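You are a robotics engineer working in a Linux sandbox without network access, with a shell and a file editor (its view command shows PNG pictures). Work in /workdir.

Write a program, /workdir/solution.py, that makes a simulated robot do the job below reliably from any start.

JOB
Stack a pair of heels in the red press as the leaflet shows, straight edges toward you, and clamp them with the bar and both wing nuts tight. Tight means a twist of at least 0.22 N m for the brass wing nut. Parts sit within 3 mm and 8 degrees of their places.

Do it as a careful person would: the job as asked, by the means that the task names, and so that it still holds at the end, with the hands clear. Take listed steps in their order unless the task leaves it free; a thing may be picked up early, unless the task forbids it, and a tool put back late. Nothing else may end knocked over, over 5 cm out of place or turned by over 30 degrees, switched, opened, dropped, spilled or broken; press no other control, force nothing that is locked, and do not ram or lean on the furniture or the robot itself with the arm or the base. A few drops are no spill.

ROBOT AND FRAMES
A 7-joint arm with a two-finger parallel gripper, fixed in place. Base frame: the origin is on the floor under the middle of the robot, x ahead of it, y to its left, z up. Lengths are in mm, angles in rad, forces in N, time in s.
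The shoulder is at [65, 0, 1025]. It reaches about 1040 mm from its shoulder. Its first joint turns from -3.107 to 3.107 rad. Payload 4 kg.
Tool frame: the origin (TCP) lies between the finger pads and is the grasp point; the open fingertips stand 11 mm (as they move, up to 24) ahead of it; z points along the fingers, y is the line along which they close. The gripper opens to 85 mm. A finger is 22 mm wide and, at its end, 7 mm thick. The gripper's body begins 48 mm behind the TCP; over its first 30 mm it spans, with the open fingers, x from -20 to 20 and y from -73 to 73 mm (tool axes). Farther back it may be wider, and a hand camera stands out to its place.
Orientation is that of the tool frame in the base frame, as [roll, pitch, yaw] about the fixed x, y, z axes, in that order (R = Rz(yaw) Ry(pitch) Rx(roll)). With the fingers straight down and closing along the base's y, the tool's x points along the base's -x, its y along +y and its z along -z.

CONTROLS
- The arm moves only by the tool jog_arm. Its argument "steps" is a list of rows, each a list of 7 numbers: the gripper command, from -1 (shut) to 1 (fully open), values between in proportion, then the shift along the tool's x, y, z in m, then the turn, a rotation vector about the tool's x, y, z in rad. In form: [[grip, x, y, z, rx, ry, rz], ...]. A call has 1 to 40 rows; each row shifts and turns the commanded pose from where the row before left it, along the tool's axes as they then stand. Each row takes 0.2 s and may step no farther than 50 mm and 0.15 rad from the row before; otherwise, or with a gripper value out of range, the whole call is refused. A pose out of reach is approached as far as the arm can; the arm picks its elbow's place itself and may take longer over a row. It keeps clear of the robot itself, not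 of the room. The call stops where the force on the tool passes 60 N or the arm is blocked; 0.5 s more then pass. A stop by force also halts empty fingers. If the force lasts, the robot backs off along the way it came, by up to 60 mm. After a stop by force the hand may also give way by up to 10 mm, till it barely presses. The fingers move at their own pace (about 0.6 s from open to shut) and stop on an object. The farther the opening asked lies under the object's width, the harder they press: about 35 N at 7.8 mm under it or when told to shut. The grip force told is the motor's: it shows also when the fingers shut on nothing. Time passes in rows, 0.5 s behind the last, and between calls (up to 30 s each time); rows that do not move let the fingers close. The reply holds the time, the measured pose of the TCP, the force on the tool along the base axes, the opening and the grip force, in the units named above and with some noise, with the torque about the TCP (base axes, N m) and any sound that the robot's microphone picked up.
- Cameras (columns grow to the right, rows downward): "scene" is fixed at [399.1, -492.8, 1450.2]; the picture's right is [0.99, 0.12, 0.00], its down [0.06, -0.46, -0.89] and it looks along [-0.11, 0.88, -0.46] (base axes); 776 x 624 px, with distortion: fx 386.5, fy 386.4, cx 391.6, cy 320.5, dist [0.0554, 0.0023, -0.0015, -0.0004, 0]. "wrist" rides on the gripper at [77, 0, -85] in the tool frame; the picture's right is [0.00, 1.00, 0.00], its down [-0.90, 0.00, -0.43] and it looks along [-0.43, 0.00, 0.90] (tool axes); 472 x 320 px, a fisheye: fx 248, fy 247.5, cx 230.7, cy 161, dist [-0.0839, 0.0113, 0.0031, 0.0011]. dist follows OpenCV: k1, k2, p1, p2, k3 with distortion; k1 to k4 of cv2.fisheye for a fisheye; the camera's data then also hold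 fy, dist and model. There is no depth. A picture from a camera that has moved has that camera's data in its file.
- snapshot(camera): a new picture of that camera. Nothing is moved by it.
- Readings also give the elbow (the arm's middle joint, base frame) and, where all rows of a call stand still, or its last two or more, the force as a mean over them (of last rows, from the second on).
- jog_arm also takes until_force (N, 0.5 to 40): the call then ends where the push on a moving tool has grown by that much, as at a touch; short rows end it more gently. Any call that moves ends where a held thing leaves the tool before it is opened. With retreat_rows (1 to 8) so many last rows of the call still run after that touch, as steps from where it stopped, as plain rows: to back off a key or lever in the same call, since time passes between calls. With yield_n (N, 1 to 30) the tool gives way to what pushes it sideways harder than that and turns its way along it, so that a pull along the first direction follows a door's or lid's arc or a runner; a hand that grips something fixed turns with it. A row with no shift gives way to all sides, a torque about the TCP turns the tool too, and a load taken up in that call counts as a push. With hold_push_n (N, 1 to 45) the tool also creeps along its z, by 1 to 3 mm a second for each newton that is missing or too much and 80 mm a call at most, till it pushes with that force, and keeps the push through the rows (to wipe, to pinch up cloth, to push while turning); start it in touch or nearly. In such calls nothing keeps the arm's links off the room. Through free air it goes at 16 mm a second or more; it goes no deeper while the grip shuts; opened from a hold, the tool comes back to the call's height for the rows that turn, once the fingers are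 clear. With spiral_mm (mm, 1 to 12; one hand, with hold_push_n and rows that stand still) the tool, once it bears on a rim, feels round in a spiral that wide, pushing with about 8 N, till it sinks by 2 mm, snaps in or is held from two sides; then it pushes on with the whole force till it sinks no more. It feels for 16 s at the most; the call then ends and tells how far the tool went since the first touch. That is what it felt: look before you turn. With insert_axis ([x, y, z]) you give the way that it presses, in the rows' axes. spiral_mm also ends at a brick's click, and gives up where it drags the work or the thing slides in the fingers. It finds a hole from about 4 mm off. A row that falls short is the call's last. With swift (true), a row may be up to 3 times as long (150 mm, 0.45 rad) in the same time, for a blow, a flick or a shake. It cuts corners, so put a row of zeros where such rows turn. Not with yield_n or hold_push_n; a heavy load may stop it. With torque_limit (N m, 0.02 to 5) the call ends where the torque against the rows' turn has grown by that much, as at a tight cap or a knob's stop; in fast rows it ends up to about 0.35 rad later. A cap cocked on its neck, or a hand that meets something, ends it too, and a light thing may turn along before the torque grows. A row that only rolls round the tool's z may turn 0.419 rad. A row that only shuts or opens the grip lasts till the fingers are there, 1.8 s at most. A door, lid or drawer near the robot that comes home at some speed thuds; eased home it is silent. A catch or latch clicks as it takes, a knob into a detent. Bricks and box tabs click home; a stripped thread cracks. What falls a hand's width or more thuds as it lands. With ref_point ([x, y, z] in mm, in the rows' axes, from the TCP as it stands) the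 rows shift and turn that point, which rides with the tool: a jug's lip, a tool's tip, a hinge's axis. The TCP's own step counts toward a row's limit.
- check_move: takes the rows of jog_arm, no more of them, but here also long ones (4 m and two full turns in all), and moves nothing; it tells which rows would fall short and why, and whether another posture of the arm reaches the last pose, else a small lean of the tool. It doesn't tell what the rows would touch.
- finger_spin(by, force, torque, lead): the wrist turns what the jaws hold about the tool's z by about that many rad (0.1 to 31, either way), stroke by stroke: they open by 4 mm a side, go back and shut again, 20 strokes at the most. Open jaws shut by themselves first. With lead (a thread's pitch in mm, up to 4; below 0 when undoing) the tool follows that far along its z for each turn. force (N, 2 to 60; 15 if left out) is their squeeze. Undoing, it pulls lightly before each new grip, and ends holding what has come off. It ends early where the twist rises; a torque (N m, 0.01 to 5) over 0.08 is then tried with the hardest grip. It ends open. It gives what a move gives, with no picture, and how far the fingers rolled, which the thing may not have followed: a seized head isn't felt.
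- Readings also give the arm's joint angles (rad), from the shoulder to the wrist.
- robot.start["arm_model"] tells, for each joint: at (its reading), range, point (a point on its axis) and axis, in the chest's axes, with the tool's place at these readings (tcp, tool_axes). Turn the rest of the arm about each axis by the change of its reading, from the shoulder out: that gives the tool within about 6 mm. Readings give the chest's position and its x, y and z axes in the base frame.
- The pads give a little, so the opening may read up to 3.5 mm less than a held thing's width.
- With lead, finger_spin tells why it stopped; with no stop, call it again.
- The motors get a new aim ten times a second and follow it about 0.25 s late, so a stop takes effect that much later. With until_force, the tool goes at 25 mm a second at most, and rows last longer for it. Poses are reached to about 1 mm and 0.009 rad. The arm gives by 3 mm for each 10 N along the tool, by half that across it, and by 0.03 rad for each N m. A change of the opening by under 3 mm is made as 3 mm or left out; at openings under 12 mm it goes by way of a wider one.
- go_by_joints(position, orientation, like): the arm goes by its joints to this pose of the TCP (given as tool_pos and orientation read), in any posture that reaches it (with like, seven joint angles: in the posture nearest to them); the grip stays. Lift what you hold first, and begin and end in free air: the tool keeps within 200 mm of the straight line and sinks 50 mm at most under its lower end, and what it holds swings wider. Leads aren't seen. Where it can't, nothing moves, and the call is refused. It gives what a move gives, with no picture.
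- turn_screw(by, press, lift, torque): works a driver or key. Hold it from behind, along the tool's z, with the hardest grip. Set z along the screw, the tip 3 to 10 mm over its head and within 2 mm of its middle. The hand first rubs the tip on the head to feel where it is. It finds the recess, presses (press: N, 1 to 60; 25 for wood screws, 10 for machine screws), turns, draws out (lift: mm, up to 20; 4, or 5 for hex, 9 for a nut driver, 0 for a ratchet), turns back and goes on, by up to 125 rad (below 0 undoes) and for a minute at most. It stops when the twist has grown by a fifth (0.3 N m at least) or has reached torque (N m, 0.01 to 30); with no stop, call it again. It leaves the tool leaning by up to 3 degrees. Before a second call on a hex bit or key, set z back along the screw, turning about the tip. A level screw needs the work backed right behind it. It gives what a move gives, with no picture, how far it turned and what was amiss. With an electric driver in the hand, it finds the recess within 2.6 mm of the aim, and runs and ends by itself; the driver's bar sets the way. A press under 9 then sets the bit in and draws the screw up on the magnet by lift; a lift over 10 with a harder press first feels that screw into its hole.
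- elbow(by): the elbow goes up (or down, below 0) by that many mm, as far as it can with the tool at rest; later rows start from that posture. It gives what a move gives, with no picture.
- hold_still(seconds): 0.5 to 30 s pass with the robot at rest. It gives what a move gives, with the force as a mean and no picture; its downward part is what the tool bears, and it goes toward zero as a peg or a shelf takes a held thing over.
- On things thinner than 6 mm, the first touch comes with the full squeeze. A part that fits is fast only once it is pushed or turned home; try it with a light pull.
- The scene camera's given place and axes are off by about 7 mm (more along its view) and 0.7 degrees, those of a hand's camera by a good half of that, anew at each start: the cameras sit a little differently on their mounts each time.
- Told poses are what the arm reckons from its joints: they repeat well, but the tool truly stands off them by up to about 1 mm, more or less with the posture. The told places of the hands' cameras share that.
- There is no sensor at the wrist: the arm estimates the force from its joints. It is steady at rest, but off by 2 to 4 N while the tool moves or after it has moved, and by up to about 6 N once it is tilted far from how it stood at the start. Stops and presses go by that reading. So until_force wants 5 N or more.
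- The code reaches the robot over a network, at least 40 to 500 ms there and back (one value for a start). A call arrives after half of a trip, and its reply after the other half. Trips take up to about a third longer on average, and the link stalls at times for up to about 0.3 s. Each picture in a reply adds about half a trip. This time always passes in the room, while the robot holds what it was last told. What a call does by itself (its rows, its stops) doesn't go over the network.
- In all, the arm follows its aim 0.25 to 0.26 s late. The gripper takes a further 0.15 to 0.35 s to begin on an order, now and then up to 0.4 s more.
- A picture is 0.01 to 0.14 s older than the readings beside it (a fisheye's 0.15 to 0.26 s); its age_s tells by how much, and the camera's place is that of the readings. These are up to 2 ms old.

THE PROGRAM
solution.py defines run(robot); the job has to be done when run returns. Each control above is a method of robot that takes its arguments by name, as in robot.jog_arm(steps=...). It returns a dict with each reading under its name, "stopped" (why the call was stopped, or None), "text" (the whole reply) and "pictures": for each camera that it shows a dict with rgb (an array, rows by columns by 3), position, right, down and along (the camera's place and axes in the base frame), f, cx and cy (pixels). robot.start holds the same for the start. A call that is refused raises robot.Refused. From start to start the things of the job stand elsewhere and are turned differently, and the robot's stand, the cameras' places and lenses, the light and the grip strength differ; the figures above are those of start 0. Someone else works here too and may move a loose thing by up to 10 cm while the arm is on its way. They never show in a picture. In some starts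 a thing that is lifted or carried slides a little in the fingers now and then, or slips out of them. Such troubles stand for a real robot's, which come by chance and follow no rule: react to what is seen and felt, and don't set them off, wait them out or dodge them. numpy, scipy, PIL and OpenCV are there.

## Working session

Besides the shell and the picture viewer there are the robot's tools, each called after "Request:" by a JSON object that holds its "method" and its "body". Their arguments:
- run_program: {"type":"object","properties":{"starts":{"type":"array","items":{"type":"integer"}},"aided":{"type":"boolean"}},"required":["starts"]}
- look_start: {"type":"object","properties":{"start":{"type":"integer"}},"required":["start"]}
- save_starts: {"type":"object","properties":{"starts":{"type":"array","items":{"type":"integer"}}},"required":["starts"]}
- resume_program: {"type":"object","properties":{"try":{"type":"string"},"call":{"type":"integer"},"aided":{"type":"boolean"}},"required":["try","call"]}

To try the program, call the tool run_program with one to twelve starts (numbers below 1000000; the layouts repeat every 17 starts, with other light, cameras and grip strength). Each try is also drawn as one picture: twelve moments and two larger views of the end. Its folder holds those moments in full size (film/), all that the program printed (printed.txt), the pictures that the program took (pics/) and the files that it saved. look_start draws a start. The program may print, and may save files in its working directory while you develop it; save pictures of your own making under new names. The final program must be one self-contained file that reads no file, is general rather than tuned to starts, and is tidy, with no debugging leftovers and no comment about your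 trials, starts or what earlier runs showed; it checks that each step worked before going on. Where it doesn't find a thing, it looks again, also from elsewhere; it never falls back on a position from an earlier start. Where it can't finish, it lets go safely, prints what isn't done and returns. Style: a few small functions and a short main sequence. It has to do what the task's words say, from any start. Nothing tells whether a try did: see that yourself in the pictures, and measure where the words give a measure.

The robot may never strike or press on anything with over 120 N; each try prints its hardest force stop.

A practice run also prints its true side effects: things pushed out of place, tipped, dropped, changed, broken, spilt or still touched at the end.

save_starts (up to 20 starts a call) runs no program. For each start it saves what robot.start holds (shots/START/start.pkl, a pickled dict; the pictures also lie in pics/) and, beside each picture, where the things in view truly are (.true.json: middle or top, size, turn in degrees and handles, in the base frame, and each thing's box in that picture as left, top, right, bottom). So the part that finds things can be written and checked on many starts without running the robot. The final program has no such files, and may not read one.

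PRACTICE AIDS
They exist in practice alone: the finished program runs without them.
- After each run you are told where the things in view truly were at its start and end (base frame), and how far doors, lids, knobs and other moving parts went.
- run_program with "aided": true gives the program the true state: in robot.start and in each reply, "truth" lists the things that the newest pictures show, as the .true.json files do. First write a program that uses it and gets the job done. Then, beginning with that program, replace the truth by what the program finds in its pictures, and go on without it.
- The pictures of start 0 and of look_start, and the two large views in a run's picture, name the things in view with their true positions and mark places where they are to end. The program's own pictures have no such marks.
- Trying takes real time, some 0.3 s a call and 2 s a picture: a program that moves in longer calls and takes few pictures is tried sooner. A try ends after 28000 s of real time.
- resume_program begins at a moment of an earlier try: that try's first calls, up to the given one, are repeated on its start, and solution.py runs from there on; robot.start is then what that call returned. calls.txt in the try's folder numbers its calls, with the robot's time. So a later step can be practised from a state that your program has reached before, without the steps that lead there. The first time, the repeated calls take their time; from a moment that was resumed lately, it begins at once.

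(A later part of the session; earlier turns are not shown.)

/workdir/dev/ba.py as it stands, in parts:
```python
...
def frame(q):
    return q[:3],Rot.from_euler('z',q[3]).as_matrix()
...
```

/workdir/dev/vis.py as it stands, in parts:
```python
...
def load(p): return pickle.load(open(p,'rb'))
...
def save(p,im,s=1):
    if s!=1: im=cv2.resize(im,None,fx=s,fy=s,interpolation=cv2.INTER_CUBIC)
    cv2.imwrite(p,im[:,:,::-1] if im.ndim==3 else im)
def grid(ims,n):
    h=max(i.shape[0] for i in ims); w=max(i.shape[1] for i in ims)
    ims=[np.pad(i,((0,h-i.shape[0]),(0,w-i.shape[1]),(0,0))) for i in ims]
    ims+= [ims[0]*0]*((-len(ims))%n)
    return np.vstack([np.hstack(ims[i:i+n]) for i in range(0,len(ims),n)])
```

```bash
cd /workdir; cat > dev/base.py <<'E'
import numpy as np, cv2, pickle, time
from scipy.spatial.transform import Rotation as Rot
np.set_printoptions(precision=2,suppress=True,linewidth=150)
UP=np.array([0,0,1.])
def rotm(o): return Rot.from_euler('xyz', o).as_matrix()
def rz(a): return Rot.from_euler('z',a).as_matrix()
def wrap(a): return (a+np.pi)%(2*np.pi)-np.pi
def down(yaw, tilt=0.0):
    """tool pointing down; camera side (tool x) toward -yaw direction; tilt>0 lowers the camera"""
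    return rz(yaw) @ Rot.from_euler('y', -tilt).as_matrix() @ np.diag([-1., 1, -1])
def heading(R): return np.arctan2(-R[0,1],R[1,1])
def tip(gap): return np.interp(gap,[0,21,38,51,60,70,85],[24.2,24.4,22.8,20.9,18.9,16.2,11.1])
def rep(n,r): print(n,r['t'],r['tool_pos'],r['orientation'],'F',r['wrist_force'],r['torque'],'gap',r['finger_gap'],r['finger_force'],(r['stopped'] or '')[:90], r.get('sound',''))
class Arm:
    def __init__(s, robot):
        s.r = robot; s.last = robot.start; s.grip = s.last['finger_gap']/42.5-1; s.grip=min(1,s.grip); s.sync()
    def sync(s): s.cp,s.cR=s.p,s.R
    @property
    def p(s): return np.array(s.last['tool_pos'], float)
    @property
    def R(s): return rotm(s.last['orientation'])
    def rows(s, p, R, step=45., turn=0.14):
        p0,R0=s.cp,s.cR
        y0,y1=heading(R0),heading(R); swing=wrap(np.arctan2(p[1],p[0]-60)-np.arctan2(p0[1],p0[0]-60))
        q=s.last['joint angles'][6]
        d=wrap(y1-y0)
        if abs(d)>0.3: d=wrap(q+d-swing)-q+swing
        L0=rz(-y0)@R0; rv=Rot.from_matrix(L0.T@rz(-y1)@R).as_rotvec()
        n = max(1, int(np.ceil(max(np.linalg.norm(p - p0) / step, (abs(d)+np.linalg.norm(rv)) / turn))))
        Rs=[rz(y0+d*i/n)@L0@Rot.from_rotvec(rv*i/n).as_matrix() for i in range(n+1)]
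        return [[s.grip, *(A.T @ (p - p0) / n / 1000), *Rot.from_matrix(A.T@B).as_rotvec()] for A,B in zip(Rs,Rs[1:])]
    def jog(s, rows, **k):
        rows=[[float(v) for v in r] for r in rows]
        for i in range(0, len(rows), 40):
            s.last = s.r.jog_arm(steps=rows[i:i + 40], **k)
            if s.last['stopped']: break
        for r in rows:
            s.cp=s.cp+s.cR@np.array(r[1:4])*1000; s.cR=s.cR@Rot.from_rotvec(r[4:]).as_matrix()
        if s.last['stopped'] or set(k)-{'until_force','torque_limit'}: s.sync()
        return s.last
    def move(s, p, R=None, step=45., **k):
        R = s.cR if R is None else R
        p=np.array(p,float)
        s.jog(s.rows(p, R, step), **k)
        if np.linalg.norm(s.p-p)>2 and not k: print('MISS', p, s.p-p, s.last['stopped'], s.last['joint angles']); s.sync()
        return s.last
    def open(s,gap):
        s.grip=float(np.clip(gap/42.5-1,-1,1)); return s.jog([[s.grip,0,0,0,0,0,0]])
    def snap(s, name, cam='wrist'):
        r = s.r.snapshot(camera=cam)
        d = dict(r['pictures'][cam]); d['tool_pos']=s.p; d['R']=s.R; d['gap']=s.last['finger_gap']; d['truth']=r.get('truth')
        pickle.dump(d, open(name + '.pkl', 'wb'))
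        return d
E
cat > dev/e4.py <<'E'

def run(robot):
    a = Arm(robot)
    T=robot.start['truth']
    P=np.array([433.34,370.57,751.]); py=-0.78
    P=P+rz(py)@[0,0.6,0]
    for name,idx,L,side in (('cream',0,59,-1),('orange',1,57.5,-1),('brown',1,56,1),('black',1,54.5,1)):
        t=[t for t in T if name in t['name']][idx]; c=np.array(t['centre']); y=np.radians(t['yaw'])
        print(name,t)
        if side>0: y+=np.pi
        R=down(y)
        a.move([c[0],c[1],900],R); print(a.last['joint angles'])
        f=rz(y)@[1,0,0]
        a.move(c*[1,1,0]+f*45+UP*800); a.snap(name+'0')
        a.move(c*[1,1,0]+UP*790); a.snap(name+'1')
        a.open(L+14)
        a.move(c*[1,1,0]+UP*(741+tip(L)),step=10); a.snap(name+'2')
        rep('grip',a.open(L-10)); a.snap(name+'3')
        a.move(a.cp+UP*90); a.snap(name+'4')
        h=P+rz(py)@[39*side,(L-54)/2,0]
        a.move(h+UP*(80+tip(L)),down(py+(np.pi if side>0 else 0))); print(a.last['joint angles'])
        a.move(h+UP*(35+tip(L))); a.snap(name+'5'); a.snap(name+'6','scene')
        a.move(a.cp+UP*45)
        a.move(c*[1,1,0]+UP*850,R)
        a.move(c*[1,1,0]+UP*(742+tip(L)),step=20); a.open(85); a.move(a.cp+UP*120)
E
cat dev/base.py dev/e4.py > solution.py
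```

```text
(no output)
```

Request:
{"method": "run_program", "body": {"starts": [14], "aided": true}}

```text
start 14: the program ran to its end; ended at 120 s after 84 calls; force stops 0; side effects: none; picture: runs/006_start14/film.png
truly, at the start (base frame, mm): cream heel lift middle [212.0, 603.0, 744.0], turned 86.0 degrees; cream heel lift middle [613.0, 102.0, 744.0], turned -116.0 degrees; orange heel lift middle [498.0, 195.0, 744.0], turned 94.0 degrees; orange heel lift middle [250.0, 437.0, 744.0], turned 121.0 degrees; brown heel lift middle [421.0, 502.0, 744.0], turned -140.0 degrees; brown heel lift middle [644.0, 341.0, 744.0], turned -31.0 degrees; black top piece middle [697.0, 250.0, 744.0], turned -49.0 degrees; black top piece middle [351.0, 638.0, 744.0], turned -143.0 degrees; press bar middle [341.0, 278.0, 746.0], turned -45.0 degrees; brass wing nut middle [335.0, 370.0, 748.0], turned 101.0 degrees; brass wing nut middle [469.0, 115.0, 748.0], turned -51.0 degrees; heel leaflet middle [639.0, 565.0, 873.0], turned -45.0 degrees
truly, at the end (base frame, mm): cream heel lift middle [212.0, 608.0, 744.0], turned 85.0 degrees; cream heel lift middle [613.0, 102.0, 744.0], turned -116.0 degrees; orange heel lift middle [246.0, 442.0, 744.0], turned 120.0 degrees; brown heel lift middle [421.0, 502.0, 744.0], turned -140.0 degrees; brown heel lift middle [643.0, 341.0, 744.0], turned -31.0 degrees; black top piece middle [357.0, 621.0, 744.0], turned -132.0 degrees; press bar middle [341.0, 278.0, 746.0], turned -45.0 degrees; brass wing nut middle [335.0, 370.0, 748.0], turned 101.0 degrees; brass wing nut middle [469.0, 115.0, 748.0], turned -51.0 degrees; heel leaflet middle [639.0, 565.0, 873.0], turned -45.0 degrees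; steel shank middle [80.0, 759.0, 762.0], turned -45.0 degrees; lasting leaflet middle [245.0, 945.0, 873.0], turned -45.0 degrees; pin block middle [48.0, 727.0, 750.0], turned -45.0 degrees
cream {'name': 'cream heel lift', 'centre': [212.0, 603.0, 744.0], 'size': [60.0, 59.0, 8.0], 'yaw': 86.0, 'tilt': 0, 'foot_top_z': [740.0, 748.0]}
[1.684, 0.983, 0.934, 1.011, -0.737, 1.443, -2.569]
MISS [212. 603. 790.] [0.8 1.4 1.3] None [1.689, 1.11, 0.881, 1.131, -0.819, 1.237, -2.499]
grip 15.8 [211.1, 601.7, 760.0] [-3.14, 0.0, -1.64] F [-1.9, -0.4, 0.5] [-0.04, -0.31, 0.27] gap 59.2 30.8  
[0.827, 0.716, -0.042, 1.482, 0.03, 0.949, 1.485]
MISS [212. 603. 850.] [-1.1 -1.7 -0.3] None [1.703, 1.035, 0.932, 1.101, -0.792, 1.339, -2.517]
orange {'name': 'orange heel lift', 'centre': [250.0, 437.0, 744.0], 'size': [57.0, 57.0, 8.0], 'yaw': 121.0, 'tilt': 0, 'foot_top_z': [740.0, 748.0]}
[1.709, 0.663, 0.895, 1.649, -0.569, 1.11, -1.682]
grip 44.6 [249.4, 436.8, 761.8] [3.14, 0.0, -1.031] F [-0.6, 1.2, 0.8] [-0.33, -0.14, 0.12] gap 57.5 29.9  
[0.812, 0.716, -0.073, 1.477, 0.061, 0.956, 1.456]
MISS [250.   437.   761.46] [-0.6   0.1   2.34] None [1.614, 0.874, 0.733, 1.766, -0.78, 0.82, -1.522]
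brown {'name': 'brown heel lift', 'centre': [644.0, 341.0, 744.0], 'size': [54.0, 56.0, 8.0], 'yaw': -31.0, 'tilt': 0, 'foot_top_z': [740.0, 748.0]}
[0.691, 1.073, 0.641, 0.63, -0.557, 1.546, -0.873]
grip 73.3 [644.1, 340.0, 760.8] [-3.142, -0.002, -0.543] F [-0.8, -2.0, 2.7] [0.1, -0.24, 0.15] gap 56.1 31.3  
[1.129, 0.803, 0.75, 1.504, -0.592, 1.073, -1.023]
black {'name': 'black top piece', 'centre': [351.0, 638.0, 744.0], 'size': [51.0, 54.0, 8.0], 'yaw': -143.0, 'tilt': 0, 'foot_top_z': [740.0, 748.0]}
[1.133, 1.183, -0.073, 0.311, 0.073, 1.651, 2.63]
MISS [386.94 665.08 800.  ] [-11.04 -10.58  32.6 ] None [1.119, 1.401, -0.068, 0.024, 0.068, 1.712, 2.663]
grip 100.8 [350.4, 638.3, 762.0] [3.142, 0.003, -2.499] F [-0.8, -0.5, 3.6] [-0.09, -0.21, 0.05] gap 52.1 33.4  
[1.201, 0.852, 0.904, 1.511, -0.716, 1.131, -0.925]
MISS [351. 638. 850.] [  8.5 -26.8   0. ] None [1.435, 1.293, 1.401, 0.721, -1.265, 1.667, -3.051]
MISS [351.   638.   762.12] [  4.2  -16.8   55.58] None [1.449, 1.4, 1.583, 0.714, -1.473, 1.705, -3.056]
MISS [355.2 621.2 937.7] [  -0.7    0.  -107. ] None [1.443, 1.379, 1.581, 0.696, -1.457, 1.721, -3.058]
```

```bash
cd /workdir/dev; python3 -c "
from vis import *
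D='../runs/006_start14/'
save('/tmp/a.png',grid([load(D+f'{n}{i}.pkl')['rgb'] for n in ('cream','orange','brown','black') for i in (0,2,4,5)],4))
"
```

```text
(no output)
```

View /tmp/a.png

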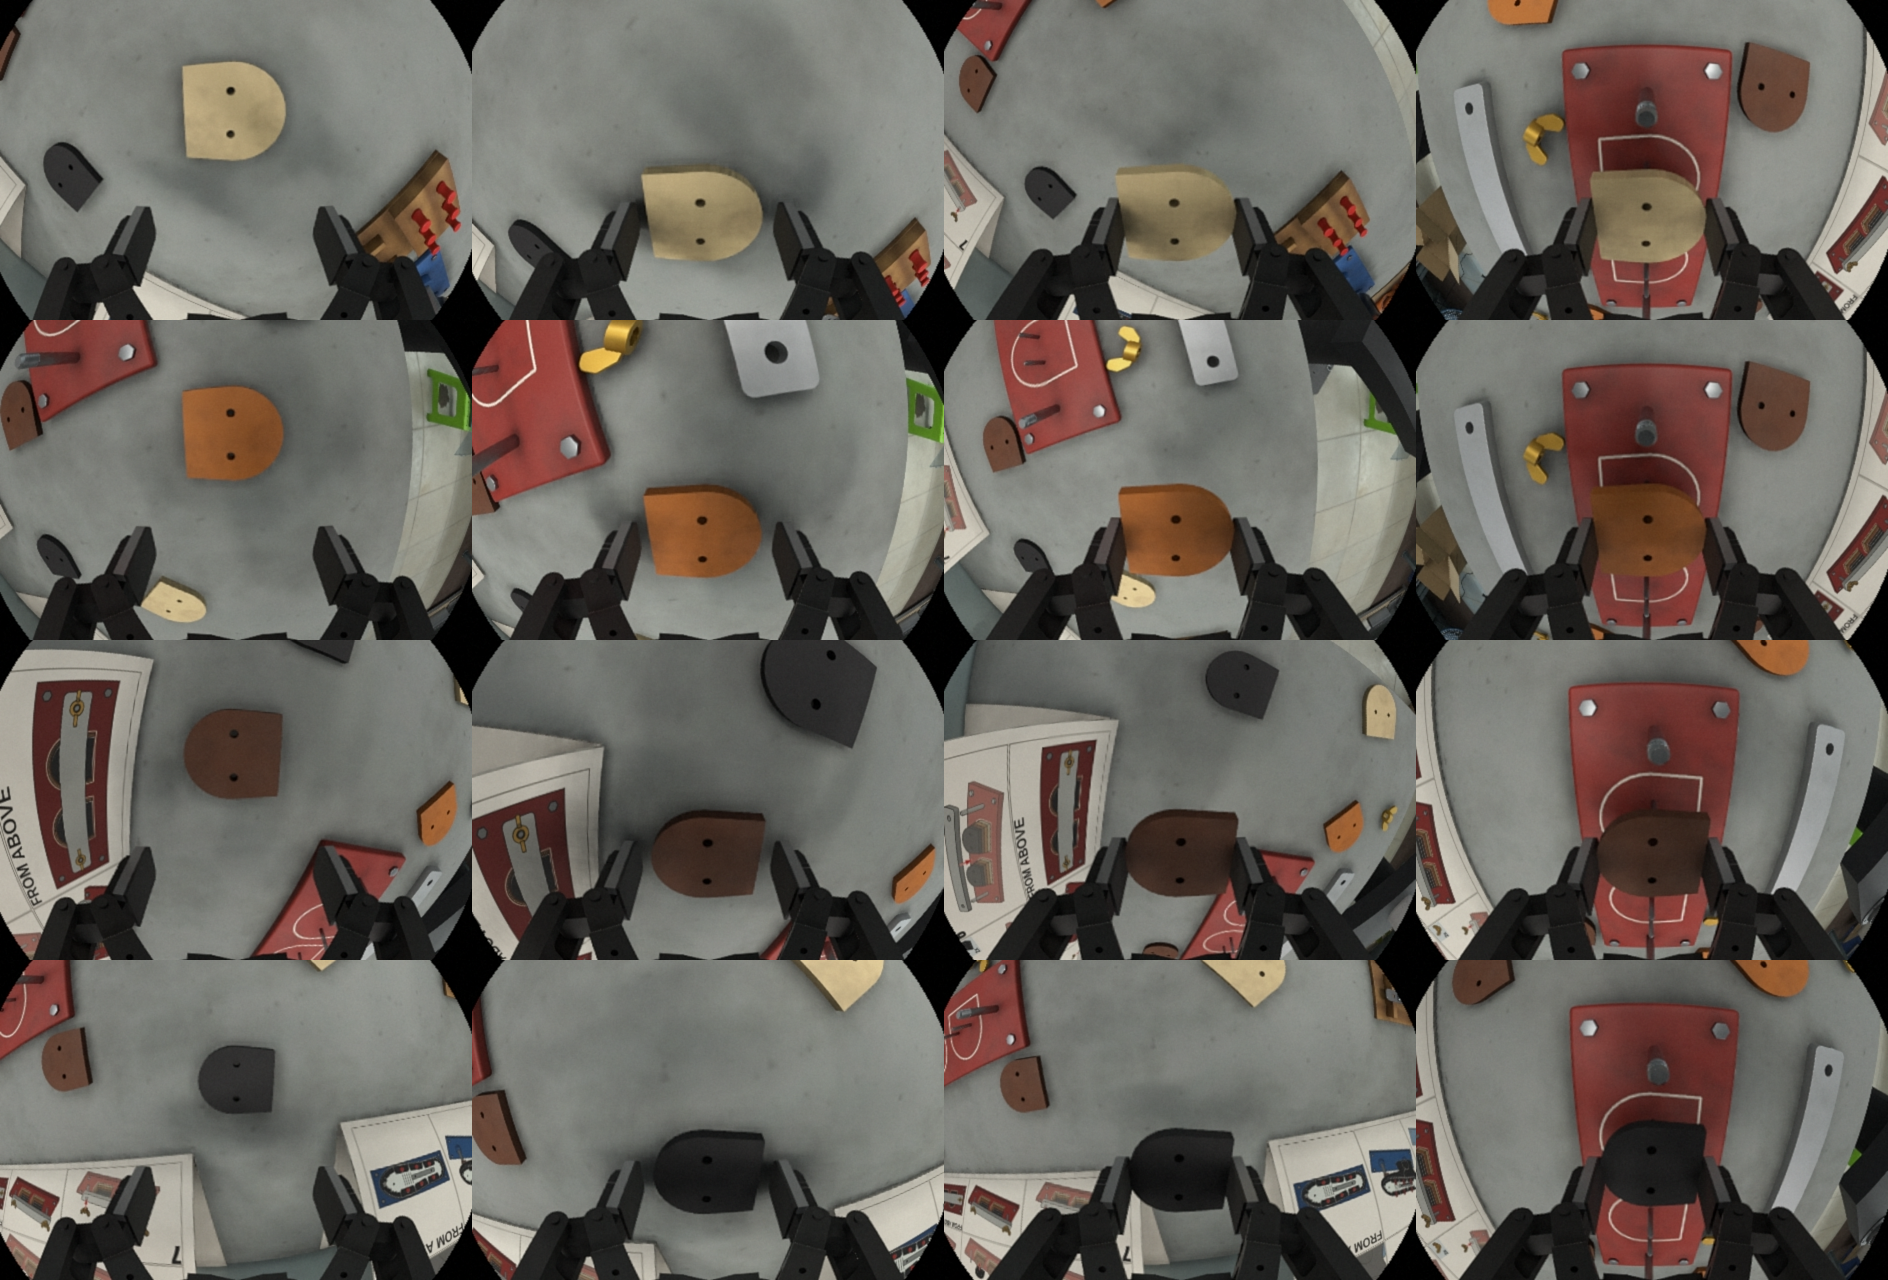

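```bash
cd /workdir; cat > dev/e5.py <<'E'

def run(robot):
    a = Arm(robot)
    def chk(p,R):
        rows=a.rows(np.array(p,float),R,step=150,turn=0.45)
        r=robot.check_move(steps=[[float(v) for v in x] for x in rows]); print({k:v for k,v in r.items() if k not in('pictures','truth')})
    chk([400,400,900],down(np.radians(225)))
    chk([700,700,800],down(np.radians(225)))
    a.move([400,400,950],down(np.radians(225))); print(a.last['joint angles'],a.last['elbow'])
    a.last=robot.elbow(by=200); print(a.last['text'])
    for y in (135,50,135,225,315,400,315,225):
        a.move([400,400,950],down(np.radians(y))); print(y,a.last['joint angles'],a.last['elbow'])
    for i in range(2):
        a.jog([[1,0,0,0,0,0,0.4]]*7); print('roll',a.last['t'],a.last['joint angles'],a.last['elbow'])
        a.jog([[1,0,0,0,0,0,-0.4]]*14); print('roll',a.last['t'],a.last['joint angles'],a.last['elbow'])
        a.jog([[1,0,0,0,0,0,0.4]]*7); print('roll',a.last['t'],a.last['joint angles'],a.last['elbow'])
    for y,t in ((135,-70),(315,-70),(180,-70),(225,-70),(135,-90),(225,-55)):
        chk([400,400,800],down(np.radians(y),np.radians(t)))
    for y,t in ((135,-70),(315,-70),(180,-70),(225,-55)):
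        a.move([400,400,920],down(np.radians(y),np.radians(t))); print(y,t,a.last['t'],a.last['joint angles'],a.last['elbow'])
        a.snap(f's{y}','scene')
        a.move([400,400,950],down(np.radians(225))); print(a.last['t'],a.last['joint angles'],a.last['elbow'])
E
cat dev/base.py dev/e5.py > solution.py
```

```text
(no output)
```

Request:
{"method": "run_program", "body": {"starts": [12]}}

```text
start 12: the program ran to its end; ended at 95 s after 36 calls; force stops 0; side effects: none; picture: runs/007_start12/film.png
truly, at the start (base frame, mm): cream heel lift middle [139.0, 480.0, 744.0], turned -141.0 degrees; cream heel lift middle [492.0, 251.0, 744.0], turned -177.0 degrees; orange heel lift middle [541.0, 159.0, 744.0], turned -51.0 degrees; orange heel lift middle [233.0, 698.0, 744.0], turned 43.0 degrees; brown heel lift middle [94.0, 582.0, 744.0], turned 143.0 degrees; brown heel lift middle [659.0, 296.0, 744.0], turned -45.0 degrees; black top piece middle [498.0, 463.0, 744.0], turned 5.0 degrees; black top piece middle [316.0, 656.0, 744.0], turned 171.0 degrees; press bar middle [259.0, 335.0, 746.0], turned 130.0 degrees; brass wing nut middle [279.0, 578.0, 748.0], turned -104.0 degrees; brass wing nut middle [321.0, 362.0, 748.0], turned 141.0 degrees
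truly, at the end (base frame, mm): cream heel lift middle [139.0, 480.0, 744.0], turned -141.0 degrees; cream heel lift middle [492.0, 251.0, 744.0], turned -177.0 degrees; orange heel lift middle [541.0, 159.0, 744.0], turned -51.0 degrees; orange heel lift middle [233.0, 698.0, 744.0], turned 43.0 degrees; brown heel lift middle [94.0, 582.0, 744.0], turned 143.0 degrees; brown heel lift middle [659.0, 296.0, 744.0], turned -45.0 degrees; black top piece middle [498.0, 463.0, 744.0], turned 5.0 degrees; black top piece middle [316.0, 656.0, 744.0], turned 171.0 degrees; press bar middle [259.0, 335.0, 746.0], turned 130.0 degrees; brass wing nut middle [279.0, 578.0, 748.0], turned -104.0 degrees; brass wing nut middle [321.0, 362.0, 748.0], turned 141.0 degrees; heel leaflet middle [589.0, 596.0, 873.0], turned -45.0 degrees
 [0.726, 0.606, -0.237, 1.354, 0.141, 1.203, -0.183]
elbow: [242.1, 154.0, 1371.9]
out of reach, approached as far as the arm can: row 1
chest position: [0.2, 0.1, 1024.8]
chest axes: [[1.0, 0.0, 0.0], [0.0, 1.0, 0.0], [0.0, 0.0, 1.0]]
135 [0.951, 0.585, 0.148, 1.37, -0.087, 1.192, -1.581] [200.1, 186.9, 1374.9]
50 [1.159, 0.614, 0.51, 1.381, -0.305, 1.223, -2.894] [164.2, 221.9, 1366.9]
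135 [0.951, 0.588, 0.147, 1.363, -0.086, 1.199, -1.583] [199.7, 187.0, 1374.0]
225 [0.728, 0.604, -0.236, 1.356, 0.147, 1.199, -0.19] [241.1, 153.8, 1372.0]
315 [0.522, 0.668, -0.621, 1.351, 0.393, 1.241, 1.196] [287.1, 123.2, 1357.0]
400 [0.372, 0.785, -0.972, 1.342, 0.642, 1.342, 2.501] [337.1, 99.0, 1326.2]
315 [0.532, 0.665, -0.606, 1.351, 0.384, 1.241, 1.196] [284.9, 125.1, 1357.9]
225 [0.737, 0.6, -0.218, 1.36, 0.133, 1.196, -0.18] [239.0, 154.9, 1373.0]
roll 33.9 [1.51, 0.922, 1.393, 1.393, -0.902, 1.538, -2.201] [91.2, 337.9, 1274.0]
roll 39.1 [0.272, 1.004, -1.408, 1.337, 0.981, 1.557, 2.033] [402.1, 84.0, 1256.1]
roll 41.9 [1.264, 0.654, 0.712, 1.381, -0.435, 1.267, 0.26] [145.0, 245.1, 1356.0]
roll 45.2 [1.524, 0.983, 1.494, 1.395, -0.977, 1.604, -2.157] [88.1, 351.9, 1253.0]
roll 50.5 [0.295, 0.909, -1.243, 1.34, 0.848, 1.459, 2.11] [377.2, 86.1, 1288.0]
roll 53.4 [1.354, 0.703, 0.901, 1.388, -0.555, 1.311, 0.353] [127.1, 268.1, 1342.1]
{'stopped': None, 'text': 'every row is in reach', 'every row is in reach': ''}
{'stopped': None, 'text': 'every row is in reach', 'every row is in reach': ''}
{'stopped': None, 'text': 'every row is in reach', 'every row is in reach': ''}
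{'stopped': None, 'text': 'every row is in reach', 'every row is in reach': ''}
{'stopped': None, 'text': 'every row is in reach', 'every row is in reach': ''}
{'stopped': None, 'text': 'every row is in reach', 'every row is in reach': ''}
135 -70 61.2 [1.777, 1.285, 1.038, 1.176, 0.169, 1.435, -1.894] [-15.2, 398.1, 1138.0]
66.4 [0.934, 0.585, 0.119, 1.368, -0.072, 1.192, -0.023] [202.8, 184.1, 1375.0]
315 -70 71.2 [-0.072, 1.22, -0.887, 1.325, -0.358, 1.248, 2.018] [451.9, -36.0, 1174.1]
76.5 [0.932, 0.586, 0.12, 1.365, -0.073, 1.196, -0.016] [203.2, 184.2, 1374.9]
180 -70 82.3 [1.913, 0.894, 0.691, 2.032, 1.356, 0.709, -2.712] [-44.8, 312.9, 1285.1]
87.0 [0.55, 0.658, -0.562, 1.346, 0.347, 1.239, -0.344] [279.8, 128.0, 1360.0]
225 -55 90.9 [1.634, 0.637, 0.977, 2.428, 0.452, -0.764, -0.766] [52.1, 255.0, 1360.0]
95.1 [0.785, 0.59, -0.133, 1.365, 0.075, 1.189, -0.134] [229.1, 161.0, 1375.0]
```

```bash
cd /workdir; head -16 runs/007_start12/printed.txt; cd dev; python3 -c "
from vis import *
D='../runs/007_start12/'
save('/tmp/a.png',grid([load(D+f's{i}.pkl')['rgb'] for i in (135,315,180,225)],2))
"
```

```text
{'stopped': None, 'text': 'every row is in reach', 'every row is in reach': ''}
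{'stopped': None, 'text': 'would fall short: row 4, 5, 6 (row 4: joint 4 at its end (1 is at the shoulder); short by 55.0 mm and 0.175 rad; no clear posture reaches the last pose from here)', 'would fall short': 'row 4, 5, 6 (row 4: joint 4 at its end (1 is at the shoulder); short by 55.0 mm and 0.175 rad; no clear posture reaches the last pose from here)'}
[0.641, 0.628, -0.393, 1.346, 0.239, 1.218, -0.262] [259.8, 141.9, 1367.0]
t: 6.1
tool_pos: [399.9, 400.1, 949.0]
orientation: [-3.14, 0.003, 0.79]
wrist_force: [-0.3, -0.6, 0.8]
torque: [-0.16, -0.21, -0.02]
finger_gap: 85.3
finger_force: 0.1
joint angles: [0.726, 0.606, -0.237, 1.354, 0.141, 1.203, -0.183]
elbow: [242.1, 154.0, 1371.9]
out of reach, approached as far as the arm can: row 1
chest position: [0.2, 0.1, 1024.8]
chest axes: [[1.0, 0.0, 0.0], [0.0, 1.0, 0.0], [0.0, 0.0, 1.0]]
135 [0.951, 0.585, 0.148, 1.37, -0.087, 1.192, -1.581] [200.1, 186.9, 1374.9]
```

View /tmp/a.png

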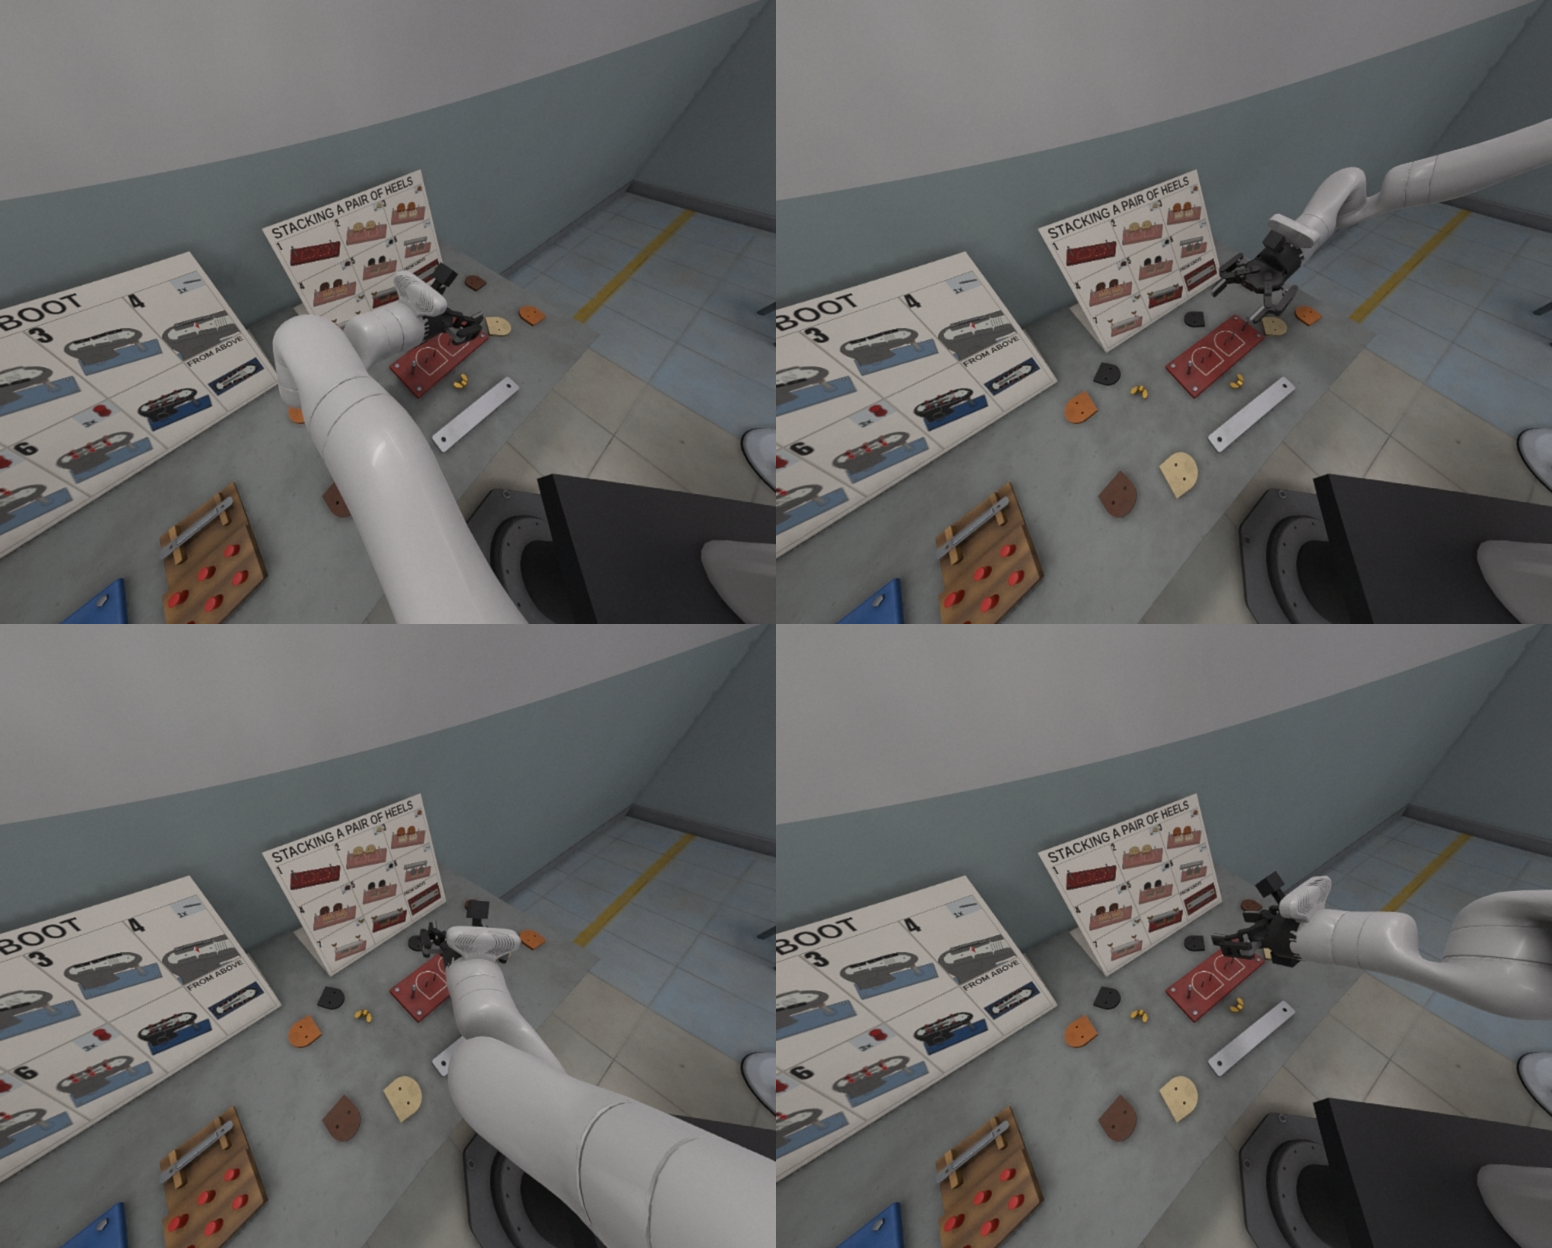

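```bash
mkdir -p /workdir/dev/src; cd /workdir/dev; cat > src/a_geom.py <<'E'
"""Stack a pair of heels in the red press and clamp them with the bar and the two wing nuts.

Lengths are in mm and angles in rad. A pose is a 4 x 4 matrix, in the base frame unless named
otherwise. The press frame lies on the plate, x along the pins and y away from the robot.
"""
from dataclasses import dataclass
from itertools import product

import cv2
import numpy as np
from scipy import ndimage
from scipy.optimize import least_squares
from scipy.spatial.transform import Rotation

PI = np.pi
inv = np.linalg.inv


class Trouble(Exception):
    """A step did not work out."""


# ---------------------------------------------------------------- poses

def pose(x=0.0, y=0.0, z=0.0, rx=0.0, ry=0.0, rz=0.0):
    T = np.eye(4)
    T[:3, :3] = Rotation.from_euler("xyz", [rx, ry, rz]).as_matrix()
    T[:3, 3] = x, y, z
    return T


def carry(T, points):
    return np.asarray(points, float) @ T[:3, :3].T + T[:3, 3]


def raised(T, by):
    return pose(z=by) @ T


def wrap(angle):
    return (angle + PI) % (2 * PI) - PI


def heading(T):
    """The turn about the vertical, read from the y axis."""
    return np.arctan2(-T[0, 1], T[1, 1])


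def apart(A, B):
    """The horizontal distance of two poses."""
    return np.hypot(*(A - B)[:2, 3])


def downward(yaw=0.0, lean=0.0):
    """Fingers down and closing along y, the camera toward -x; a lean above 0 lifts the camera."""
    return pose(rz=yaw) @ pose(ry=PI + lean)

E
cat > src/b_view.py <<'E'

# ---------------------------------------------------------------- pictures

class View:
    """A picture with its camera. `mount` corrects the told pose of the camera."""

    def __init__(self, picture, offset=0.0, mount=np.eye(4)):
        self.lens = picture
        self.rgb = ndimage.gaussian_filter(picture["rgb"].astype(np.float32), (0.5, 0.5, 0))
        self.told = np.eye(4)
        axes = np.transpose([picture["right"], picture["down"], picture["along"]])
        self.told[:3, :3] = Rotation.from_matrix(axes).as_matrix()
        self.told[:3, 3] = np.asarray(picture["position"]) - offset
        self.pose = self.told @ mount

    def project(self, points):
        lens, k = self.lens, self.lens["dist"]
        x, y, z = np.moveaxis(carry(inv(self.pose), points), -1, 0)
        if lens["model"] == "fisheye":
            radius = np.hypot(x, y) + 1e-9
            angle = np.minimum(np.arctan2(radius, z), 1.5)
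            scale = angle * np.polyval([*k[3::-1], 1], angle ** 2) / radius
        else:
            z = np.maximum(z, 1e-3)
            scale = np.polyval([k[1], k[0], 1], np.minimum((x * x + y * y) / z ** 2, 4)) / z
        return np.stack([lens["f"] * x * scale + lens["cx"], lens["fy"] * y * scale + lens["cy"]], -1)

    def sample(self, pixels):
        at = [pixels[..., 1], pixels[..., 0]]
        return np.stack([ndimage.map_coordinates(self.rgb[..., c], at, order=1, mode="nearest")
                         for c in range(3)], -1)

    def shows(self, pixels, past_fingers=False):
        """Which pixels lie in the picture and, if asked, clear of the open fingers."""
        rows, columns = self.rgb.shape[:2]
        u, v = pixels[..., 0], pixels[..., 1]
        good = (u > 2) & (u < columns - 3) & (v > 2) & (v < rows - 3)
        if self.lens["model"] == "fisheye":
            good &= np.hypot(u - self.lens["cx"], v - self.lens["cy"]) < 0.93 * self.lens["f"]
            if past_fingers:
                good &= (v < 0.58 * rows) | ((abs(u - self.lens["cx"]) < 0.12 * columns) & (v < 0.88 * rows))
        return good

    def flatten(self, frame, half, step):
        """The picture laid onto the xy plane of a frame, the part that it covers, and the cells' places."""
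        x, y = np.meshgrid(*(np.arange(-h, h + step / 2, step) for h in half))
        points = carry(frame, np.dstack([x, y, 0 * x]))
        pixels = self.project(points)
        return self.sample(pixels), self.shows(pixels, past_fingers=True), points


@dataclass
class Edges:
    """Points on a thing's edges with their outward normals, in the thing's frame.

    `step` is the change of colour on crossing outward (zero: any). `depth` is the height of the
    wall under the point, whose foot makes the outline wherever that wall faces the camera.
    """
    points: np.ndarray
    normals: np.ndarray
    step: np.ndarray
    depth: np.ndarray

    def __add__(self, other):
        return Edges(*(np.concatenate(pair) for pair in zip(vars(self).values(), vars(other).values())))

    def where(self, keep):
        return Edges(*(values[keep] for values in vars(self).values()))

    def seen(self, view, T):
        """The outline's points in the thing's frame, their pixels and their normals in the picture."""
        eye = (inv(T) @ view.pose)[:3, 3]
        facing = np.sum((eye - self.points) * self.normals, 1) > 0
        points = self.points - np.outer(facing * self.depth, [0, 0, 1])
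        pixels = view.project(carry(T, points))
        along = view.project(carry(T, points + 0.2 * np.cross([0, 0, 1], self.normals))) - pixels
        across = along[:, ::-1] * [-1, 1]
        return points, pixels, across / np.linalg.norm(across, axis=1, keepdims=True)


def rim(corners, z=0.0, step=(0, 0, 0), depth=0.0, spacing=3.0):
    """The edges of a polygon whose corners run counter-clockwise."""
    points, normals = [], []
    for a, b in zip(corners, np.roll(corners, -1, 0)):
        side = np.subtract(b, a)
        count = max(1, round(np.hypot(*side) / spacing))
        points += [[*(a + side * (i + 0.5) / count), z] for i in range(count)]
        normals += [np.array([side[1], -side[0], 0]) / np.hypot(*side)] * count
    return Edges(np.array(points), np.array(normals), np.tile(step, (len(points), 1)).astype(float),
                 np.full(len(points), float(depth)))


def contrast(change, step):
    """How well changes of colour match the steps that are expected."""
    return np.where(step.any(-1), np.sum(change * step, -1), np.linalg.norm(change, axis=-1) / 1.7)


def match(view, edges, T, reach):
    """Look up to `reach` pixels across each edge: the points, the pixels found and the normals."""
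    points, pixels, normals = edges.seen(view, T)
    offsets = np.arange(-reach - 0.75, reach + 0.8, 0.25)
    colours = view.sample(pixels[:, None] + offsets[:, None] * normals[:, None])
    strength = contrast(colours[:, 4:] - colours[:, :-4], edges.step[:, None])
    strength, offsets = ndimage.gaussian_filter1d(strength, 1.5, axis=1), offsets[2:-2]
    peak = (strength[:, 1:-1] >= strength[:, :-2]) & (strength[:, 1:-1] > strength[:, 2:])
    merit = peak * strength[:, 1:-1] * np.exp(-0.5 * (offsets[1:-1] / reach) ** 2)
    best = merit.argmax(1) + 1
    before, top, after = (strength[np.arange(len(best)), best + i] for i in (-1, 0, 1))
    shift = offsets[best] + 0.125 * (before - after) / np.minimum(before - 2 * top + after, -1e-6)
    good = (merit.max(1) > 1.5) & view.shows(pixels)
    return points[good], (pixels + shift[:, None] * normals)[good], normals[good]


def misfit(view, T, points, pixels, normals):
    return np.sum((view.project(carry(T, points)) - pixels) * normals, 1)


def refine(view, edges, T, slack, reaches=(4, 2, 1.5)):
    """Fit a pose to a picture; `slack` is how far each of its six numbers may be off.

    Returns the pose and the share of the edges in view that agree with it.
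    """
    slack, scaled = np.asarray(slack, float), np.zeros(6)
    for reach in reaches:
        found = match(view, edges, T @ pose(*scaled * slack), reach)
        scaled = least_squares(lambda s: np.r_[misfit(view, T @ pose(*s * slack), *found), 0.4 * s],
                               scaled, loss="cauchy", f_scale=0.2 * reach).x
    T = T @ pose(*scaled * slack)
    in_view = view.shows(edges.seen(view, T)[1]).sum()
    return T, np.sum(abs(misfit(view, T, *found)) < 0.7) / max(in_view, len(edges.points) / 2)

E
cat > lib.py <<'E'
import glob, pickle, os, sys
_d=os.path.dirname(os.path.abspath(__file__))
for _f in sorted(glob.glob(_d+'/src/*.py')): exec(compile(open(_f).read(),_f,'exec'))
from vis import load, save, grid
np.set_printoptions(precision=2,suppress=True,linewidth=170)
def six(T): return np.r_[T[:3,3],np.degrees(Rotation.from_matrix(T[:3,:3]).as_euler('xyz'))]
def overlay(view,items,s=3,box=None):
    im=cv2.resize(view.lens['rgb'],None,fx=s,fy=s,interpolation=cv2.INTER_CUBIC)
    for e,T,col in items:
        for u,v in e.seen(view,T)[1]: cv2.circle(im,(int((u+.5)*s*16-8),int((v+.5)*s*16-8)),14,col,-1,cv2.LINE_AA,4)
    if box: im=im[box[1]*s:box[3]*s,box[0]*s:box[2]*s]
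    return im
E
cat > g2.py <<'E'
from lib import *
# fit the sizes of plate, bolts, pins on views with known press pose
cs,qs,s=pickle.load(open('views14.pkl','rb'))
V=[View(c) for c in cs]; Ts=[pose(*q[:3],rz=q[3])@pose(y=.6) for q in qs]
def hexa(cx,cy,r,ph=0): return [(cx+r*np.cos(a+ph),cy+r*np.sin(a+ph)) for a in PI/6+np.arange(6)*PI/3]
def bolts(p):
    es=[rim(hexa(sx*p[0],sy*p[1]+p[4],p[2]),p[3],(0,-1,0),spacing=2) for sx in(-1,1) for sy in (-1,1)]
    return es[0]+es[1]+es[2]+es[3]
def plate(p):
    e=rim([(p[0],-p[1]+p[4]),(p[0],p[1]+p[4]),(-p[0],p[1]+p[4]),(-p[0],-p[1]+p[4])],p[2],(-1,.5,.5),p[3],spacing=6)
    return e
def fitp(make,p,V,Ts,reaches=(3,2,1.5,1.5)):
    for reach in reaches:
        e=make(p); idx=[];fs=[]
        for v,T in zip(V,Ts):
            pts,px,n=match(v,e,T,reach); allp=e.seen(v,T)[0]
            i=np.array([np.argmin(np.abs(allp-q).sum(1)) for q in pts],int); idx.append(i); fs.append((px,n))
        p0=np.array(p,float)
        def F(p):
            e=make(p)
            return np.concatenate([misfit(v,T,e.seen(v,T)[0][i],*f) for v,T,i,f in zip(V,Ts,idx,fs)]+[(p-p0)*.05])
        r=least_squares(F,p,loss='cauchy',f_scale=.3); p=r.x
    print(p,np.median(abs(r.fun)),len(r.fun)); return p
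pb=fitp(bolts,[112,37,5,2,0],V,Ts)
pp=fitp(plate,[123.4,49.2,-1,10,0],V,Ts)
e=bolts(pb)+plate(pp)
for v,T in zip(V,Ts):
    T2,q=refine(v,e,T,[3,3,3,0,0,.05]); T3,q3=refine(v,bolts(pb),T,[3,3,3,0,0,.05]);print(six(inv(T)@T2),round(q,2),six(inv(T)@T3),round(q3,2))
save('/tmp/a.png',grid([overlay(V[i],[(e,Ts[i],(0,255,0))],2) for i in (0,3,5,15)],2))
# pins and studs: centre line across each view
for name,xs,hs,w in (('pin',(-52,-26,26,52),(4,8,12,16),4),('stud',(-96,96),(8,14,20,26),7)):
  for x0 in xs:
    A=[];B=[];W=[]
    for v,T in zip(V,Ts):
        eye=(inv(T)@v.pose)[:3,3]; d=eye[:2]-[x0,0]
        if np.hypot(*d)<50 or np.hypot(*d)>190: continue
        n=np.array([-d[1],d[0],0])/np.hypot(*d); t=np.arange(-w,w+.01,.1)
        P=np.array([[[x0,0,h]+n*u for u in t] for h in hs]); px=v.project(carry(T,P))
        if not v.shows(px).all(): continue
        pr=v.sample(px); g=np.median(pr[...,0]-pr[...,1],0); gr=np.gradient(ndimage.gaussian_filter1d(g,3))
        a,b=t[gr.argmin()],t[gr.argmax()]; A.append(n[:2]);B.append((a+b)/2);W.append(b-a)
    r=least_squares(lambda p:np.array(A)@p-B,[0,0],loss='cauchy',f_scale=.15); print(name,x0,r.x,np.median(W),len(B))
E
python3 g2.py
```

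```text
[112.  37.   5.   2.   0.] 0.38001231162264304 990
[124.41  49.4   -1.5    8.98   0.1 ] 0.15128829016577888 1888
[-0.04  0.5  -0.66  0.    0.    0.  ] 0.94 [ 0.03  0.59 -0.61  0.    0.    0.1 ] 0.94
[-0.24  0.01 -0.16  0.    0.    0.01] 0.98 [-0.2   0.03 -0.4   0.    0.   -0.03] 0.89
[-0.02 -0.35  0.39  0.    0.    0.  ] 0.8 [ 0.52  0.38 -0.64  0.    0.    0.05] 0.91
[-0.07  0.06  0.06  0.    0.    0.01] 0.86 [ 0.84  0.06 -0.69  0.    0.   -0.03] 0.84
[0.33 0.1  0.   0.   0.   0.04] 0.97 [ 0.34 -0.01 -0.42  0.    0.   -0.02] 0.97
[ 0.37 -0.61 -0.8   0.    0.    0.06] 0.75 [ 0.65 -0.85 -0.38  0.    0.   -0.15] 0.64
[ 0.23 -1.23 -0.3   0.    0.   -0.07] 0.58 [ 0.17 -0.7  -0.06  0.    0.    0.07] 0.8
[ 0.37  0.07  0.12  0.    0.   -0.03] 0.84 [ 0.33 -0.02 -0.58  0.    0.   -0.04] 0.8
[ 0.01 -0.58 -0.59  0.    0.    0.05] 0.8 [-0.41 -0.62 -0.19  0.    0.    0.16] 0.59
[-0.64 -0.01 -0.06  0.    0.    0.01] 0.96 [-0.72 -0.04 -0.3   0.    0.    0.04] 0.91
[-0.24 -0.02 -0.11  0.    0.   -0.01] 0.97 [-0.2  -0.02 -0.51  0.    0.    0.01] 0.92
[-0.45 -0.78 -0.9   0.    0.    0.05] 0.89 [-0.58 -0.67 -0.55  0.    0.    0.09] 0.91
[ 0.76 -0.8  -1.13  0.    0.   -0.08] 0.84 [ 0.84 -0.63 -0.8   0.    0.   -0.06] 0.88
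[-0.08  0.07 -0.2   0.    0.    0.  ] 0.86 [ 0.77  0.47 -1.1   0.    0.   -0.02] 0.95
[ 0.04 -0.1   0.11  0.    0.    0.01] 0.72 [ 0.16  1.67 -0.44  0.    0.    0.  ] 0.62
[ 0.04  0.02  0.01  0.    0.   -0.03] 0.78 [0.19 0.87 0.08 0.   0.   0.09] 0.72
[0.13 0.01 0.07 0.   0.   0.08] 0.74 [ 0.6   0.94 -0.24  0.    0.    0.05] 0.61
[ 0.17 -0.12  0.18  0.    0.    0.02] 0.7 [ 1.53  2.62 -1.23  0.    0.    0.02] 0.58
pin -52 [-0.1  -0.06] 3.900000000000003 14
pin -26 [0.06 0.03] 3.7000000000000037 14
pin 26 [-0.03 -0.08] 3.900000000000003 13
pin 52 [ 0.01 -0.11] 3.8000000000000034 16
stud -96 [-0.17 -0.09] 7.599999999999973 15
stud 96 [0.02 0.1 ] 7.299999999999974 12
```

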